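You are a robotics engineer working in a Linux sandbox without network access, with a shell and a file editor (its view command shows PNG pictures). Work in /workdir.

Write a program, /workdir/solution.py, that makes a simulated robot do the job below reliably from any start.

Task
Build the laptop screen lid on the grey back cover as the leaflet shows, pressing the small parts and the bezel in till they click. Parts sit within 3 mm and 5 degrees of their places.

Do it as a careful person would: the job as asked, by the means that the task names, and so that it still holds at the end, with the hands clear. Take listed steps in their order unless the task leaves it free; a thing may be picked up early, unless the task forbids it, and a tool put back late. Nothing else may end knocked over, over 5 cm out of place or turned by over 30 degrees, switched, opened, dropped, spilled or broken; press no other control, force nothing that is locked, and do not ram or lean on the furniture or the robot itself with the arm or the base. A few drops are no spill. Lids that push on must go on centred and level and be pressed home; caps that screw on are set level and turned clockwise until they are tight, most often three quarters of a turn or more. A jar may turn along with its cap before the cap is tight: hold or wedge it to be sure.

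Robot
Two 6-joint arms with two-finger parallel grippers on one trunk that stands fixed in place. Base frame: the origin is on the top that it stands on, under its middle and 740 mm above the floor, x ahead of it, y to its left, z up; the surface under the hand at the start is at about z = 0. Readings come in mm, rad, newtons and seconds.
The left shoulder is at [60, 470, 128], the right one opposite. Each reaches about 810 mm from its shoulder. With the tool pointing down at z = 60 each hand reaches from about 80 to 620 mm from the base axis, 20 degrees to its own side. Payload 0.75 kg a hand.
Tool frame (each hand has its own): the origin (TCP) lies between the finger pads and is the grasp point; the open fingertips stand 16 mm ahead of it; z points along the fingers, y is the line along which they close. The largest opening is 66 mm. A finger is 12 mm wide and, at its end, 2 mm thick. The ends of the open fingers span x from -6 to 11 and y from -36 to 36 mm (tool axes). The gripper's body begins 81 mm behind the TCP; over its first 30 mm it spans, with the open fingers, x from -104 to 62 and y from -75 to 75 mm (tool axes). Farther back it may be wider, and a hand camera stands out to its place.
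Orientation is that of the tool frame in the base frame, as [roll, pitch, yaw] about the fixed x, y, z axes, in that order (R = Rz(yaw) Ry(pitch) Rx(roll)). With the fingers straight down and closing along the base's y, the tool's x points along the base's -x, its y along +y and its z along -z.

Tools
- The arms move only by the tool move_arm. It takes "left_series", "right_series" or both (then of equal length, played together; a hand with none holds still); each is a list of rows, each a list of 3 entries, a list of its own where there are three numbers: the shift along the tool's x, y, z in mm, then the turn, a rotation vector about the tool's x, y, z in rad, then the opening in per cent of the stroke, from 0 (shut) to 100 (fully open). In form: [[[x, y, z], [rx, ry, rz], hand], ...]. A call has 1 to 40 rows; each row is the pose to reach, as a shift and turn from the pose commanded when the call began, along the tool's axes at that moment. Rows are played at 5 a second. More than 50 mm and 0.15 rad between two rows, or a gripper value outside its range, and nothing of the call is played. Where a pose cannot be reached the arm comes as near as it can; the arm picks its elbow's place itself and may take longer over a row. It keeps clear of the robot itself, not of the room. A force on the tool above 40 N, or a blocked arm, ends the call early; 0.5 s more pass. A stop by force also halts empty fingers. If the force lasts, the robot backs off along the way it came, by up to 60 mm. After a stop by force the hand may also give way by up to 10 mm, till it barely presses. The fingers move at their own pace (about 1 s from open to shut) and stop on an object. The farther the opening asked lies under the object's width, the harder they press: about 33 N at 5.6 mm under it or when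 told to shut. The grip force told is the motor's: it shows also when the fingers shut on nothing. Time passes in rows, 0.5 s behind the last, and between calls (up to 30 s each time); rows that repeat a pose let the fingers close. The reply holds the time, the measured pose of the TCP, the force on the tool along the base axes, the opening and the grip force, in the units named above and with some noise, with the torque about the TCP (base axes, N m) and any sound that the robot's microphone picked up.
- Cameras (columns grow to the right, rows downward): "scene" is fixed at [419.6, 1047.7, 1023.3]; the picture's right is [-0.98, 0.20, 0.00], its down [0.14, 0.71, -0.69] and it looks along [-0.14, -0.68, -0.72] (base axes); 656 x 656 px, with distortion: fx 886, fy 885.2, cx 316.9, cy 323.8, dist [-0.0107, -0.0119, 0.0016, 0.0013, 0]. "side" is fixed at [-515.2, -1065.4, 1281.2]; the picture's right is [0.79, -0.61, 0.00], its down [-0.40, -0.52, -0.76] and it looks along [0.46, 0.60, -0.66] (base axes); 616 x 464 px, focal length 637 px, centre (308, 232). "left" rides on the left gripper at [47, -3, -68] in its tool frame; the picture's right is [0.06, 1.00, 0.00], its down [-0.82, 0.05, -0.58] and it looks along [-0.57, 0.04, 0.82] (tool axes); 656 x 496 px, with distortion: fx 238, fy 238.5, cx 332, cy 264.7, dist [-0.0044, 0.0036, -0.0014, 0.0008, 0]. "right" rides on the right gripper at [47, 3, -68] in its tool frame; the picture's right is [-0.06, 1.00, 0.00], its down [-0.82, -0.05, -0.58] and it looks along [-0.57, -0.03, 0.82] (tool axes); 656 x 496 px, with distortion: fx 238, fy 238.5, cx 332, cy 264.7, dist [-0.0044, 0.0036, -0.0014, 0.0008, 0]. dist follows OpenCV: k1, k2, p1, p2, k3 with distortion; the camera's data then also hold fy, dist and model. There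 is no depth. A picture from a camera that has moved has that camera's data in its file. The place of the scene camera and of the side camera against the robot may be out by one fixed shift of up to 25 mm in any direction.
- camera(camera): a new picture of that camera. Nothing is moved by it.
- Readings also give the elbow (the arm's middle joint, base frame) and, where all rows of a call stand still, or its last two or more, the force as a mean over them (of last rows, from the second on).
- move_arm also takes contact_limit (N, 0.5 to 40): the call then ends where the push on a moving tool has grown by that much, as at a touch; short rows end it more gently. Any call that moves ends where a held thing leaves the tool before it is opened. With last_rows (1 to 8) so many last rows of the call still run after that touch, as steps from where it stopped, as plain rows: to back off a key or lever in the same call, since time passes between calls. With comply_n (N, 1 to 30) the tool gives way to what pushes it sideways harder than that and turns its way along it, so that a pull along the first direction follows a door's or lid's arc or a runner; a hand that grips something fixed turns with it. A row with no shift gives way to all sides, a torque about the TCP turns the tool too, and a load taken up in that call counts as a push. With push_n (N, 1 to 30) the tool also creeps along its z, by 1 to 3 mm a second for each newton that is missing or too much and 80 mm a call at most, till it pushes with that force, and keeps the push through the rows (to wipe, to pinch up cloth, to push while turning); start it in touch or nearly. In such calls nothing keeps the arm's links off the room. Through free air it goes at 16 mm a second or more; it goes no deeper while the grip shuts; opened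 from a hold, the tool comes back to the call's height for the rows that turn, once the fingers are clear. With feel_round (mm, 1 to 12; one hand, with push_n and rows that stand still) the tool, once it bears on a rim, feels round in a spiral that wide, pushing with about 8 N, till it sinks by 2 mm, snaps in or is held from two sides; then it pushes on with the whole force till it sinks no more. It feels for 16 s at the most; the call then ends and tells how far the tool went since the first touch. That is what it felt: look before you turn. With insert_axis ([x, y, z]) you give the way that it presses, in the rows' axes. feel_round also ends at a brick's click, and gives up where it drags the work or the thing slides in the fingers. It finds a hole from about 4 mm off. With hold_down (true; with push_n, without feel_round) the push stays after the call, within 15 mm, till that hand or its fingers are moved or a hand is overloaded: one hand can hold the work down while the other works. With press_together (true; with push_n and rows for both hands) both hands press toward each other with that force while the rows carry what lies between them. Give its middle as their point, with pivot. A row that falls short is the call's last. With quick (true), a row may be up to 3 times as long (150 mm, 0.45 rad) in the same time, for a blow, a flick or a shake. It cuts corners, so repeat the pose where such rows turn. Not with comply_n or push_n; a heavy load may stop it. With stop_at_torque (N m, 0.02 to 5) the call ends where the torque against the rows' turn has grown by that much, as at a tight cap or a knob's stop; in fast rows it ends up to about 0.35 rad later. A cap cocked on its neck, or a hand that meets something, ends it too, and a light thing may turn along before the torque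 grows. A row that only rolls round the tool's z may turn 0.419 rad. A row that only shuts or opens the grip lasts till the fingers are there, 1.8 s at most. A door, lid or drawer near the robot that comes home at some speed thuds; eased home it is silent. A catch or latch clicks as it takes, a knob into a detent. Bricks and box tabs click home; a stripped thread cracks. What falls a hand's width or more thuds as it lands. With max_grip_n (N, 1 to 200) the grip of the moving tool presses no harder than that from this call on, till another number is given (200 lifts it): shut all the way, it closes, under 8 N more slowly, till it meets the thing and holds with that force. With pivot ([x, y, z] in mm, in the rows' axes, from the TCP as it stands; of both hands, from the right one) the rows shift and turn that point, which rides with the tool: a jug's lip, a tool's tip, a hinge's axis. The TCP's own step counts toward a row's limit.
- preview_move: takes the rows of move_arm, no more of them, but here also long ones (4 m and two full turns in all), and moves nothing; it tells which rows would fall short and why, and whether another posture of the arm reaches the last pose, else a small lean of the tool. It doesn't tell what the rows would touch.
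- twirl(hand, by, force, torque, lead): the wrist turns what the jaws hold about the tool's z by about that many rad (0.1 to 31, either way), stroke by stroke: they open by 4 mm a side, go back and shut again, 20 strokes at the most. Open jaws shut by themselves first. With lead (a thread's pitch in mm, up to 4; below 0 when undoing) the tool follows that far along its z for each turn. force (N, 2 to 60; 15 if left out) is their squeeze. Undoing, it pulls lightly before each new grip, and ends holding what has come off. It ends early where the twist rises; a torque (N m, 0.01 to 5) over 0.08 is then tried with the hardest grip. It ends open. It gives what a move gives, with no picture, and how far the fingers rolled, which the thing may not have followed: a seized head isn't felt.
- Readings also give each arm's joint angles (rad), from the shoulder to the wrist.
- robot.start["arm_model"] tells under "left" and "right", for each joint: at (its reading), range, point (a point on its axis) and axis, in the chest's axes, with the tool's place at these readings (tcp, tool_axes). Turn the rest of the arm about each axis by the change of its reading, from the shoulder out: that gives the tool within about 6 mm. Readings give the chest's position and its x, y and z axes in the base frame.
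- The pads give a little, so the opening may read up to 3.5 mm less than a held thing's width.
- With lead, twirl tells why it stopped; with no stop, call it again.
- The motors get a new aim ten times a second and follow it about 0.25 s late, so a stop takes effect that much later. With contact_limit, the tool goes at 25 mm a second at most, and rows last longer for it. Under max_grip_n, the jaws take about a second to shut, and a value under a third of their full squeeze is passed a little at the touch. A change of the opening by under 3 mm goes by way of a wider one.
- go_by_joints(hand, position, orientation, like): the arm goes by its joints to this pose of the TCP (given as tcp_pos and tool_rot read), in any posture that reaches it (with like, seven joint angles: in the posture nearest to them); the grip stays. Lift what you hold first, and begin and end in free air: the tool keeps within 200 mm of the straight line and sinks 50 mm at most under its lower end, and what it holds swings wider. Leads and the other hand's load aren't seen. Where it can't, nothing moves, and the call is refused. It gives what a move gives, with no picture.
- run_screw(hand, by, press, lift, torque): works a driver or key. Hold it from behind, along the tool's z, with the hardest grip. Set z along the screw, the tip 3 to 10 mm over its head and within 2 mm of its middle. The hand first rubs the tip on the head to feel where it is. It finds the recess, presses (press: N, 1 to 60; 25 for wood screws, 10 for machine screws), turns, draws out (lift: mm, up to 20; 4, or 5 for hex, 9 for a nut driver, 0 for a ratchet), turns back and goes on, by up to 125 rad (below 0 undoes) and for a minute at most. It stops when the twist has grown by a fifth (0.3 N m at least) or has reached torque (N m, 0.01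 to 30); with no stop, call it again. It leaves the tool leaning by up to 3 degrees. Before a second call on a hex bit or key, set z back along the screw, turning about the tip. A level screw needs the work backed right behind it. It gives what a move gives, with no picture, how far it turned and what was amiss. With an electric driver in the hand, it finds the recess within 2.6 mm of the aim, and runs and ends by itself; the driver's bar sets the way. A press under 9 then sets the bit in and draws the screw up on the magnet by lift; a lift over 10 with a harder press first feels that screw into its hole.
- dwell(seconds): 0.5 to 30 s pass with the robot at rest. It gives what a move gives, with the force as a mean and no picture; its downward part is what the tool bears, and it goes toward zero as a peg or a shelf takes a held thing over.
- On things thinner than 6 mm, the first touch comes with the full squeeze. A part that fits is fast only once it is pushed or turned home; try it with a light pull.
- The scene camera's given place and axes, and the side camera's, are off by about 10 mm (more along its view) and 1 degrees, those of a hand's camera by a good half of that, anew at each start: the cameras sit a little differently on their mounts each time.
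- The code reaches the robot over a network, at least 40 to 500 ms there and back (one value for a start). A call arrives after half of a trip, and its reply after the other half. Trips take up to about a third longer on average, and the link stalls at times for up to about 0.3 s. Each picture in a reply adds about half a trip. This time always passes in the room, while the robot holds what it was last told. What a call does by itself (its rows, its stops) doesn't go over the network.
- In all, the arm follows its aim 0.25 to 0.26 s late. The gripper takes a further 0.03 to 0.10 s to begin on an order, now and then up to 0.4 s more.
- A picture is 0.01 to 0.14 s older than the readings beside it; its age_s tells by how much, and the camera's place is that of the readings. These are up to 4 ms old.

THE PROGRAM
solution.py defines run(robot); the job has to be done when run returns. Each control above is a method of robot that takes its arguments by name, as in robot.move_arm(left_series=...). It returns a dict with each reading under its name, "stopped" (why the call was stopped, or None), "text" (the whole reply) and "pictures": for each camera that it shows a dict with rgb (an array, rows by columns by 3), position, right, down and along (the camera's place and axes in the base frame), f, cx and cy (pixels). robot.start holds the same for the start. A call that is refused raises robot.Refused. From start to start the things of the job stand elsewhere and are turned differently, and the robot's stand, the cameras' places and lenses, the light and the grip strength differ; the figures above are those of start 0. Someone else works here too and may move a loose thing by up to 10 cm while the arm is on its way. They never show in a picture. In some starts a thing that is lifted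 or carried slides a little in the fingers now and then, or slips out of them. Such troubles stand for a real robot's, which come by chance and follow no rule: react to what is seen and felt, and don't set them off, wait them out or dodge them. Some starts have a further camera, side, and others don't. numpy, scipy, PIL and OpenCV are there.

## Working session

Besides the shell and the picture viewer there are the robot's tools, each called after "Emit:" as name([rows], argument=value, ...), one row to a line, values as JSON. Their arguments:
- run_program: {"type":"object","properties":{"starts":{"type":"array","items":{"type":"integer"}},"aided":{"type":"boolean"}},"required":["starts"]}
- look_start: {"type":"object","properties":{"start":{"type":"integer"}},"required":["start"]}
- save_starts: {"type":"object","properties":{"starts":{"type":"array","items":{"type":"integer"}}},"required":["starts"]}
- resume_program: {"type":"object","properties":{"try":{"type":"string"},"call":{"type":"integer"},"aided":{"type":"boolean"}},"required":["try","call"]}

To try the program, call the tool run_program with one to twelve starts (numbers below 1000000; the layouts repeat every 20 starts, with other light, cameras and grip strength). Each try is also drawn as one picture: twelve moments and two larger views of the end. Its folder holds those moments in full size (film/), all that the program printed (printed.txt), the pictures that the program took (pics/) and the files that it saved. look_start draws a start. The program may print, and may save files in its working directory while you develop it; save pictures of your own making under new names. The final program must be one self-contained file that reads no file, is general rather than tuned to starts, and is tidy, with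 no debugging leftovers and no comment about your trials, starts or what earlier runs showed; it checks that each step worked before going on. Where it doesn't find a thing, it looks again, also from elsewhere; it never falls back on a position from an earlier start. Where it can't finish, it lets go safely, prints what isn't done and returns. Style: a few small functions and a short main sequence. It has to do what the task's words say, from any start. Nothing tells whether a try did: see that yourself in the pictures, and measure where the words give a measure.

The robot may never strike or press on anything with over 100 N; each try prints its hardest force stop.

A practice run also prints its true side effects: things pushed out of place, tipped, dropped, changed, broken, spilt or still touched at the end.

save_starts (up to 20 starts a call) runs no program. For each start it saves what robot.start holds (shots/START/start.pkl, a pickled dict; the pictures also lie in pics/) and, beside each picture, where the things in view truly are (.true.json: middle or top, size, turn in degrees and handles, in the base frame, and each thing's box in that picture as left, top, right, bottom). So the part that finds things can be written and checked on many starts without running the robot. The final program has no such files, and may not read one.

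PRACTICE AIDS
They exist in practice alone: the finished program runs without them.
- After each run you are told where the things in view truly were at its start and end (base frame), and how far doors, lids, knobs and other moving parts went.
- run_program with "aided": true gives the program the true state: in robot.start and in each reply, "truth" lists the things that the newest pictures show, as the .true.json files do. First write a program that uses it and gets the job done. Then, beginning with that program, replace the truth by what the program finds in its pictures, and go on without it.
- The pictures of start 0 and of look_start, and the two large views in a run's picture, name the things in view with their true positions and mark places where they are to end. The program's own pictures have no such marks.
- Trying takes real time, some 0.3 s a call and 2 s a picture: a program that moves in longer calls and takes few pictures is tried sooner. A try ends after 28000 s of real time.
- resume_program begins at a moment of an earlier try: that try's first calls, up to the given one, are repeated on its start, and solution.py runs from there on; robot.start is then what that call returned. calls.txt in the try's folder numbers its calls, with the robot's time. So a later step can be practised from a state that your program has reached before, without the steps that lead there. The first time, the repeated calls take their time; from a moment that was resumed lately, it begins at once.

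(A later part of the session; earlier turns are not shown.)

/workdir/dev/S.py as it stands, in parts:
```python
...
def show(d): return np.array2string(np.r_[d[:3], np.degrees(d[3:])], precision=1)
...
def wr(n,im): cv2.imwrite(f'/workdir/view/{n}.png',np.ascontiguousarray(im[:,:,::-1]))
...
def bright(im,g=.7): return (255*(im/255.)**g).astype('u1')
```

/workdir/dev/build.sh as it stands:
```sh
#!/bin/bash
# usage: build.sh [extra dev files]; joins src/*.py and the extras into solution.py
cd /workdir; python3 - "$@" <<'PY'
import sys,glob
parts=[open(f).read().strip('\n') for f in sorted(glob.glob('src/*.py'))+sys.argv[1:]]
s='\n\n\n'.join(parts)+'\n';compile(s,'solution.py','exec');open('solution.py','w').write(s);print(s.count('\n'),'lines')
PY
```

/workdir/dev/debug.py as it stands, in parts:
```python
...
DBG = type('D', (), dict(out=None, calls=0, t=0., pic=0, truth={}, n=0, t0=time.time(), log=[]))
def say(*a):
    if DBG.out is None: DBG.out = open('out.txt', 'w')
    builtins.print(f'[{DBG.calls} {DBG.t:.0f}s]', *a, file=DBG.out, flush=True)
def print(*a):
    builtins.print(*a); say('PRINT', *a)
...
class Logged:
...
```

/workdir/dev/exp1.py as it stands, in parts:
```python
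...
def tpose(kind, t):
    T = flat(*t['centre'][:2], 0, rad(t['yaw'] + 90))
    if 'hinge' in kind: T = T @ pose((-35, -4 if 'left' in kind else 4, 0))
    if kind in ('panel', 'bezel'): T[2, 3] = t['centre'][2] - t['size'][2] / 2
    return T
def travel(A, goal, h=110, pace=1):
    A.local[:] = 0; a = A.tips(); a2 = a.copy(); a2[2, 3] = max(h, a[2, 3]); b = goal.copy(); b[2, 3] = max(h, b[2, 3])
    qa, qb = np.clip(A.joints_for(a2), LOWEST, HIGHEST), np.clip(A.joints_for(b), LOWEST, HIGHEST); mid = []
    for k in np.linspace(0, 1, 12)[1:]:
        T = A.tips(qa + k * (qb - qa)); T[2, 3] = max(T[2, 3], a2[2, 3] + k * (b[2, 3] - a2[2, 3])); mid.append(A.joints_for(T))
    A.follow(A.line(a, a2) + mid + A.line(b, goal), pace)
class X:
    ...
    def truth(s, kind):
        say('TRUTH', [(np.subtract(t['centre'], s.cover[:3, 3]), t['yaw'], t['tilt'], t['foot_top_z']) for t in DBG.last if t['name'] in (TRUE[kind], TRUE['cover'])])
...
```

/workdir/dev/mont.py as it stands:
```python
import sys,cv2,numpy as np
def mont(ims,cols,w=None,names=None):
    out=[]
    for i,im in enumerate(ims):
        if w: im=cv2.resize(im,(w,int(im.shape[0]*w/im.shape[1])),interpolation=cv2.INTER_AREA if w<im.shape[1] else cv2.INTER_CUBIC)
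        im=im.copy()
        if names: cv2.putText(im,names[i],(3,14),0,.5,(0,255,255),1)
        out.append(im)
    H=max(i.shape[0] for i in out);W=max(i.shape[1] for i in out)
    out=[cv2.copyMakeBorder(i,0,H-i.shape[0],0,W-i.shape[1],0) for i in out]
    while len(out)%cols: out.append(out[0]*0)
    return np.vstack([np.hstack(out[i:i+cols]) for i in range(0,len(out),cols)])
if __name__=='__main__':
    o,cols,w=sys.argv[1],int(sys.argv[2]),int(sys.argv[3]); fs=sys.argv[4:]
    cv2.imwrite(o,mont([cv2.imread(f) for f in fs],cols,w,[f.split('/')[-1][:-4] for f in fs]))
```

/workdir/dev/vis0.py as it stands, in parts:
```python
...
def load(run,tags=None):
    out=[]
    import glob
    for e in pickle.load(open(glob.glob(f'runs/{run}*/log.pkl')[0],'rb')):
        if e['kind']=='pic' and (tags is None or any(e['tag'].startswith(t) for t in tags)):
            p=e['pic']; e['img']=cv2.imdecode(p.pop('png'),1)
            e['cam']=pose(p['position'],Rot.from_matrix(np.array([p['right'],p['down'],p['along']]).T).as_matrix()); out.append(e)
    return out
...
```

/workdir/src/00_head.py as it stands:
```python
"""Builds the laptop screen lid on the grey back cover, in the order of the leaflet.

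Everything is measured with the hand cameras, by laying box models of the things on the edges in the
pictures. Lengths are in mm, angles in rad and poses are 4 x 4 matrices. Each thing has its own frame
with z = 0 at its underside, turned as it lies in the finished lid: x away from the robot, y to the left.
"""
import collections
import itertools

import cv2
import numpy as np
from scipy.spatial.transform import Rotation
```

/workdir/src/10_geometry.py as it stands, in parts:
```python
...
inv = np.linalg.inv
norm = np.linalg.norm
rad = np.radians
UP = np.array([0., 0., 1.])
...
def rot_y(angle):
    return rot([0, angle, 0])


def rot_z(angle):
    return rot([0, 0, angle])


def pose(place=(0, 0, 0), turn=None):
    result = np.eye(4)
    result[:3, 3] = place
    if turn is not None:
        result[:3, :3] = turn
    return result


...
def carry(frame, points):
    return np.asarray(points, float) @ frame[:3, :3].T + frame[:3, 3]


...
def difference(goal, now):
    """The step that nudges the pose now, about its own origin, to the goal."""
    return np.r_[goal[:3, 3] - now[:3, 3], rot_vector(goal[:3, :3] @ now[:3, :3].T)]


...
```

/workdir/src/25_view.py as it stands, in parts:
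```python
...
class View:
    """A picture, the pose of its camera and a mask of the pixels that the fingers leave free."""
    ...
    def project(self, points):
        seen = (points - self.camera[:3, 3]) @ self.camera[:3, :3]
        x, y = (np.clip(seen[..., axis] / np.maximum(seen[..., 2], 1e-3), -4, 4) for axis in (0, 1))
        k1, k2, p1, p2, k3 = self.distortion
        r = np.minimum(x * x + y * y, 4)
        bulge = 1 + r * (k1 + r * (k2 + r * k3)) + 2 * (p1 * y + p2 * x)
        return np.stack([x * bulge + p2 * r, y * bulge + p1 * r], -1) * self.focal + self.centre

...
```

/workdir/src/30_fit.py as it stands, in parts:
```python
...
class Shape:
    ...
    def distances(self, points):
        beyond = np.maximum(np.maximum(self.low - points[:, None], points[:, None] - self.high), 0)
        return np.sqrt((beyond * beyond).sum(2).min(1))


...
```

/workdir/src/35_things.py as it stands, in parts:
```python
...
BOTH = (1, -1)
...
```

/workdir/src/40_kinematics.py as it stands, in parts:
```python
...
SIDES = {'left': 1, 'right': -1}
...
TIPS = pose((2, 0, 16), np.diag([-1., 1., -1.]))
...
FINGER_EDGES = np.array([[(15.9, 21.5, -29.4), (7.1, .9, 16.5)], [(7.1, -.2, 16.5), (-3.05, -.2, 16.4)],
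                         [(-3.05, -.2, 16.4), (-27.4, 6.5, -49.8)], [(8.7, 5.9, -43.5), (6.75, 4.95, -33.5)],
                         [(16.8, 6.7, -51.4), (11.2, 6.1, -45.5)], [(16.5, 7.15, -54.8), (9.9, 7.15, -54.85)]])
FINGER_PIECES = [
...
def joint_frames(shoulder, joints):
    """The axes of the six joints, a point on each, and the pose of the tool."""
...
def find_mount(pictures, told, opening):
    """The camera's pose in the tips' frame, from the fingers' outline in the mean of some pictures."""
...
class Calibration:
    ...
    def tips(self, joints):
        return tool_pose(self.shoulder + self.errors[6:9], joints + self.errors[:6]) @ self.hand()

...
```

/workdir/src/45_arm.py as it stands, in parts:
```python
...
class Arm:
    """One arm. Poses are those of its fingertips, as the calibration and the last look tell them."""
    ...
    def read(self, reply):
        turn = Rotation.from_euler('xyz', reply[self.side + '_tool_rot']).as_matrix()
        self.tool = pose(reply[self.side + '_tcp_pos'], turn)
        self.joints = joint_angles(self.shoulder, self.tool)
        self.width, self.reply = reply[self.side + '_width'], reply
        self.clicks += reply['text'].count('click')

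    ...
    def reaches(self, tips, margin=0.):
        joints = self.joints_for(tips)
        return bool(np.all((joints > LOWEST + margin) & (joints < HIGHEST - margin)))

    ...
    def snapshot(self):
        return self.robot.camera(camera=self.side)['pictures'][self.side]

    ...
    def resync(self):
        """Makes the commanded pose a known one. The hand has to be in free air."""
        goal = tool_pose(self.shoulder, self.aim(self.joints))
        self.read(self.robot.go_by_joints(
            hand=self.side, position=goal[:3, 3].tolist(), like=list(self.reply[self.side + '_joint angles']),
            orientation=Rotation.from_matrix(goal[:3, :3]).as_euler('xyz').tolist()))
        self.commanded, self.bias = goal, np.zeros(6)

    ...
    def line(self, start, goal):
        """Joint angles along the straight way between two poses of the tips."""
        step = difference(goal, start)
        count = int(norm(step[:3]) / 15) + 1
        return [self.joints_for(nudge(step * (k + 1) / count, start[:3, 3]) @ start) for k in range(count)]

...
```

```bash
cd /workdir && python3 - <<'E'
s=open('src/40_kinematics.py').read()
s=s.replace("[(8.7, 5.9, -43.5), (6.75, 4.95, -33.5)]","[(6.75, 4.95, -33.5), (8.7, 5.9, -43.5)]").replace("[(16.8, 6.7, -51.4), (11.2, 6.1, -45.5)], [(16.5, 7.15, -54.8), (9.9, 7.15, -54.85)]","[(11.2, 6.1, -45.5), (16.8, 6.7, -51.4)], [(9.9, 7.15, -54.85), (16.5, 7.15, -54.8)]")
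open('src/40_kinematics.py','w').write(s)
E
cat > dev/t.py <<'E'
from S import *
out=[]
for k in range(20):
    st=pickle.load(open(f'shots/{k}/start.pkl','rb')); R=type('R',(),dict(start=st))
    for side in SIDES:
        A=Arm(R,side);t=time.time();m=find_mount([st['pictures'][side]],TIPS@A.mount,66);d=difference(m,A.mount);out.append(d)
        print(k,side,round(find_mount.score,2),show(d),round(time.time()-t,1),end=' | ')
    print()
print(show(np.mean(out,0)),show(np.std(out,0)))
E
python3 dev/t.py
```

```text
0 left 0.72 [ 1.8  0.7  3.6 -0.4  0.6 -0.2] 2.5 | 0 right 0.69 [-1.4 -2.3  1.2 -0.   0.4  0.2] 1.9 | 
1 left 0.69 [ 6.  -1.2 -4.6  0.6  0.5 -0.5] 1.7 | 1 right 0.73 [-0.8 -8.4  2.4  0.   0.2 -0.4] 1.7 | 
2 left 0.63 [ 7.7  0.8 -8.3  0.3  0.4 -0. ] 1.7 | 2 right 0.66 [ 1.8  3.  -6.7  0.8  0.3  0.3] 1.7 | 
3 left 0.75 [ 6.1  6.7  2.5  0.2 -0.2  0.3] 1.6 | 3 right 0.75 [-10.6   0.7   7.5   0.1  -0.1  -0.2] 1.7 | 
4 left 0.7 [-1.1 -2.8 -2.4  0.3  0.1 -0.3] 1.9 | 4 right 0.64 [ 2.6 -3.8 -1.9 -0.1  0.4  0.3] 2.0 | 
5 left 0.74 [-2.4  1.4  3.9  0.8  0.2 -0.2] 1.7 | 5 right 0.78 [-3.7 -0.3  3.9 -0.1 -0.   0.4] 1.6 | 
6 left 0.68 [-1.9 -4.1 -3.1 -0.3  0.1  0.1] 2.5 | 6 right 0.7 [-1.   1.1 -3.9 -0.   1.1  0.1] 2.6 | 
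7 left 0.57 [  5.7   3.8 -15.   -0.6   0.2  -0.1] 1.8 | 7 right 0.69 [1.  2.1 5.9 0.6 0.4 0. ] 1.6 | 
8 left 0.51 [ 6.4  1.1 -6.7 -0.1 -0.  -0.2] 1.7 | 8 right 0.65 [ 5.  -2.6 -6.2 -0.1  0.2  0.2] 1.9 | 
9 left 0.76 [-7.5  5.7 11.3 -0.1  0.2  0.4] 1.9 | 9 right 0.78 [-3.9  1.4  6.   0.2 -0.1  0. ] 1.7 | 
10 left 0.75 [-2.9  5.2  8.5  0.5  0.3  0.2] 1.6 | 10 right 0.61 [ 1.3 -4.2 -3.7 -0.4  0.3  0.7] 1.6 | 
11 left 0.57 [10.7  5.1 -8.8 -0.5  0.2 -0.2] 1.6 | 11 right 0.61 [ 2.5 -3.  -8.7  0.3  0.5 -0.5] 1.7 | 
12 left 0.61 [ 1.9 -4.6 -8.8 -0.2  0.1 -0.1] 2.2 | 12 right 0.71 [ 4.6 -0.  -4.3  0.2  0.1  0.5] 2.2 | 
13 left 0.68 [-2.9  2.   8.4  0.2  0.2 -0.2] 1.9 | 13 right 0.61 [ 5.5 -3.5 -6.8  0.2  0.1  0.3] 2.2 | 
14 left 0.72 [ 2.5  2.3  1.4  0.  -0.7 -0.5] 1.8 | 14 right 0.67 [ 0.  -2.4  4.4  0.5  0.2  0.2] 1.9 | 
15 left 0.73 [-5.7  0.6  5.9 -0.3 -0.3 -0.2] 3.2 | 15 right 0.68 [-8.9  1.7  2.8  0.4  0.1  0.7] 2.4 | 
16 left 0.78 [ 2.   2.7  0.5  0.5  0.1 -0.3] 2.7 | 16 right 0.75 [ 0.2 -2.3  2.6 -0.   0.8  0.1] 1.8 | 
17 left 0.66 [-2.6 -1.2  2.6 -0.3 -0.1 -0.1] 2.5 | 17 right 0.75 [ 2.7  1.5 -1.4 -0.  -0.2 -0.4] 2.4 | 
18 left 0.71 [-5.  -0.1  2.9  0.2  0.3 -0.3] 2.4 | 18 right 0.73 [ 3.3  2.8 -1.3 -0.2  0.1  0.1] 2.5 | 
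19 left 0.74 [ 5.  -2.5 -3.3 -0.2  0.1 -0.2] 2.6 | 19 right 0.78 [ 2.1 -1.9  2.5  0.7 -0.3  0.2] 2.6 | 
[ 0.6  0.  -0.4  0.1  0.2  0. ] [4.6 3.2 5.8 0.4 0.3 0.3]
```

```bash
cd /workdir && sed -i '/find_mount.score/d' src/40_kinematics.py && cat > src/42_room.py <<'E'
# ---------------------------------------------------------------- the room that the robot takes up

def rod(start, end, radius):
    """Balls (x, y, z, radius) along a line."""
    count = int(norm(np.subtract(end, start)) / radius) + 2
    return np.c_[np.linspace(start, end, count), np.full(count, radius)]


def carry_balls(frame, balls):
    return np.c_[carry(frame, balls[:, :3]), balls[:, 3]]


@functools.lru_cache(None)
def finger_balls(opening):
    """Balls that fill the fingers, in the tips' frame."""
    balls = []
    for z, s in itertools.product((.9, 3, 6, 10, 15, 22, 31, 43), BOTH):
        radius = .75 + .16 * z
        balls += [(x, s * (opening / 2 + .1 * z + radius), z, radius)
                  for x in np.linspace(radius - 5 - .2 * z, 5 + .37 * z - radius, 5)]
    return np.array(balls)


HAND_BALLS = np.vstack([rod((x, -58, 114), (x, 58, 114), 20) for x in (-18, 18)] + [
    rod((2, -40, 68), (2, 40, 68), 24), rod((-52, 0, 98), (-45, 0, 125), 25), rod((45, 0, 124), (80, 0, 124), 28),
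    rod((0, 0, 160), (0, 0, 216), 45)])
MAST_BALLS = np.vstack([rod((0, 0, 0), (0, 0, 65), 50), rod((0, 0, 90), (-220, 0, 520), 25)])


def link_balls(shoulder, joints):
    """Balls that fill the forearm and the upper arm."""
    places = joint_frames(shoulder, joints)[1]
    return np.vstack([rod((places[1] + places[2]) / 2, places[2], 42), rod(places[2], places[3], 36)])


def base_balls(shoulder):
    foot = shoulder * [1, 1, 0]
    rim = [[*(foot + rot_z(angle) @ [95, 0, 0]), 25] for angle in np.arange(0, 6.28, .26)]
    return np.vstack([rod(foot, shoulder - 20 * UP, 75), rim])


def gap_to_bodies(balls, bodies):
    """The least distance from the balls to the (shape, pose) bodies."""
    return min([(shape.distances(carry(inv(frame), balls[:, :3])) - balls[:, 3]).min() for shape, frame in bodies],
               default=np.inf)


def gap_to_balls(balls, others):
    return (cdist(balls[:, :3], others[:, :3]) - balls[:, 3:] - others[:, 3]).min()
E
python3 - <<'E'
s=open('src/00_head.py').read()
s=s.replace("import itertools","import functools\nimport itertools").replace("from scipy.spatial.transform","from scipy.spatial.distance import cdist\nfrom scipy.spatial.transform")
open('src/00_head.py','w').write(s)
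E
cat > dev/t.py <<'E'
from S import *
ims=[]
for k,cam in ((13,'scene'),(1,'scene'),(3,'side'),(2,'scene')):
    st=pickle.load(open(f'shots/{k}/start.pkl','rb')); R=type('R',(),dict(start=st));p=st['pictures'][cam]
    v=View(p,pose(p['position'],np.array([p['right'],p['down'],p['along']]).T));im=bright(cv2.resize(v.rgb,None,fx=1.2,fy=1.2),.6);B=[MAST_BALLS]
    for side in SIDES:
        A=Arm(R,side);B+=[carry_balls(A.tips(),HAND_BALLS),link_balls(A.shoulder,A.joints),base_balls(A.shoulder),carry_balls(A.tips(),finger_balls(66))]
    for b in B:
        m=np.zeros(im.shape[:2],'u1')
        for q in b:
            z=carry(inv(v.camera),q[:3])[2]
            if z>100: cv2.circle(m,tuple((1.2*v.project(q[:3])).astype(int)),int(1.2*q[3]*p['f']/z),1,-1)
        cv2.drawContours(im,cv2.findContours(m,0,1)[0],-1,(0,255,0),1)
    ims.append(im)
wr('v',mont(ims,2))
E
python3 dev/t.py
```

```text
(no output)
```

View /workdir/view/v.png

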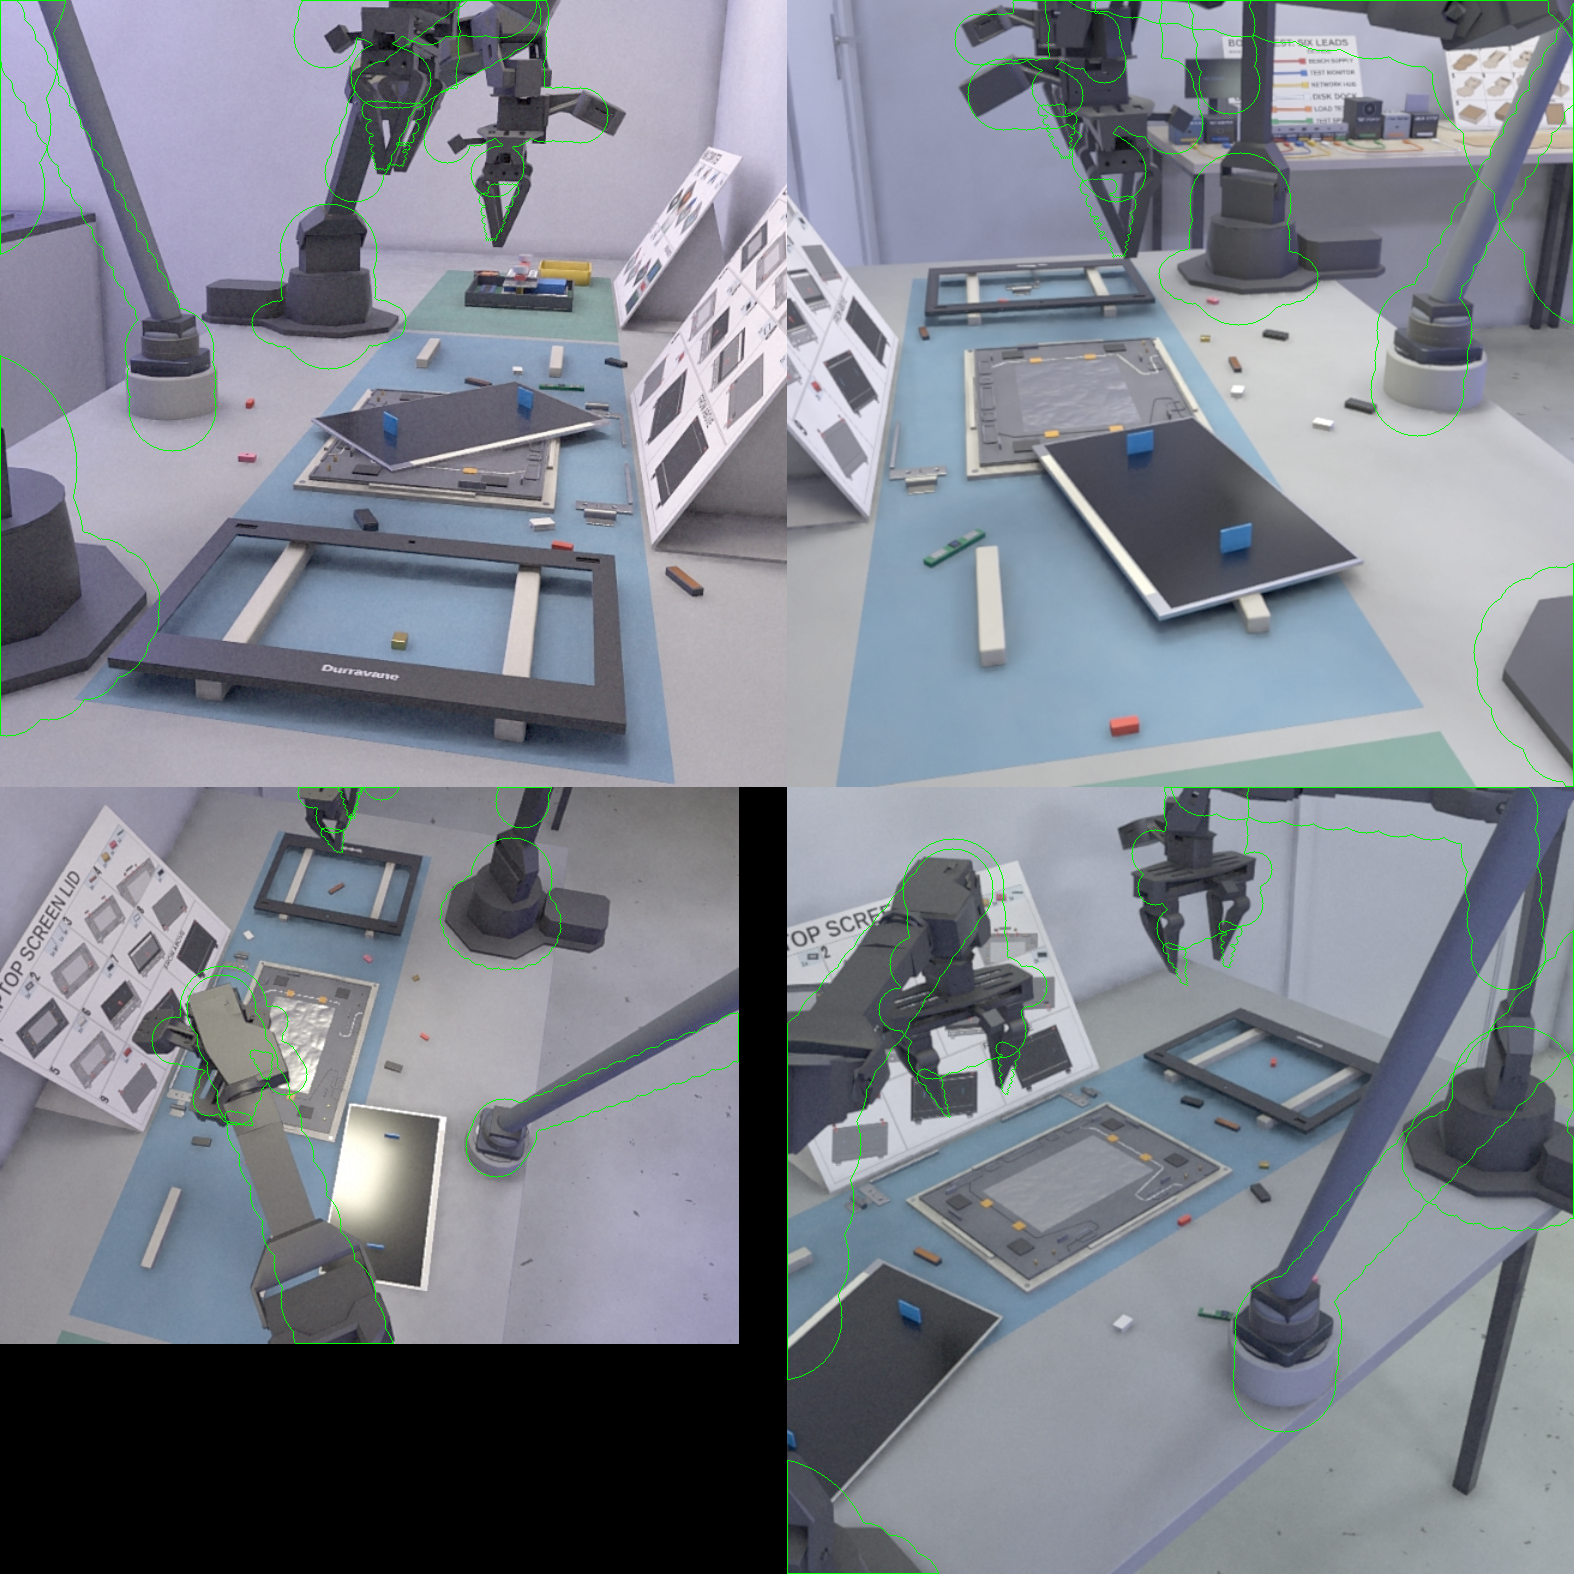

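```bash
cd /workdir && python3 - <<'E'
s=open('src/42_room.py').read()
s=s.replace("rod((45, 0, 124), (80, 0, 124), 28),\n    rod((0, 0, 160)","rod((45, 0, 124), (82, 0, 124), 28),\n    rod((45, 0, 142), (70, 0, 142), 26), rod((0, 0, 160)")
s=s.replace("return np.vstack([rod(foot, shoulder - 20 * UP, 75), rim])","return np.vstack([rod(foot, shoulder - 20 * UP, 75), rod(foot, foot - [150, 0, 0], 68), rim])")
open('src/42_room.py','w').write(s)
E
cat > dev/exp3.py <<'E'
def run(robot):
    rec = dict(shots=[], truth=robot.start['truth'], start={k: v for k, v in robot.start.items() if k != 'pictures'})
    try:
        robot = Logged(robot); arms = {k: Arm(robot, k) for k in SIDES}
        for A in arms.values(): A.resync()
        cover = tpose('cover', DBG.truth['grey back cover'][0])
        polar = lambda A, r, a, z: pose(A.shoulder * [1, 1, 0], rot_z(rad(a * SIDES[A.side]))) @ pose((r, 0, z))
        travel(arms['right'], polar(arms['right'], 215, -5, 212))
        for A in arms.values():
            sg = SIDES[A.side]
            for r, a in [(215, -75), (215, -15)] + [(215, 45), (440, 55), (440, 25)] * (sg > 0) + [(440, -5), (440, -32), (440, -57), (440, -80)]:
                travel(A, polar(A, r, a, 212)); p = A.snapshot(); rec['shots'].append(('survey', A.side, p['n'], A.joints, DBG.last))
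            for x, y, z, yaw, lean in ((-20, 60, 170, 0, 15), (-30, 110, 130, -80, 0), (40, 100, 90, -160, 10), (-70, 20, 90, 0, -10), (0, 80, 110, 70, 10)):
                T = cover @ pose((x, sg * y, z), rot_z(rad(sg * yaw)) @ rot_y(rad(lean)))
                if A.reaches(T): travel(A, T); p = A.snapshot(); rec['shots'].append(('cal', A.side, p['n'], A.joints, DBG.last))
            if sg > 0: travel(A, polar(A, 215, -5, 212))
    except Exception: say(traceback.format_exc())
    pickle.dump(rec, open('rec.pkl', 'wb'))
    say('real', time.time() - DBG.t0, 'cpu', time.process_time())
E
dev/build.sh dev/debug.py dev/exp1.py dev/exp3.py
```

```text
872 lines
```

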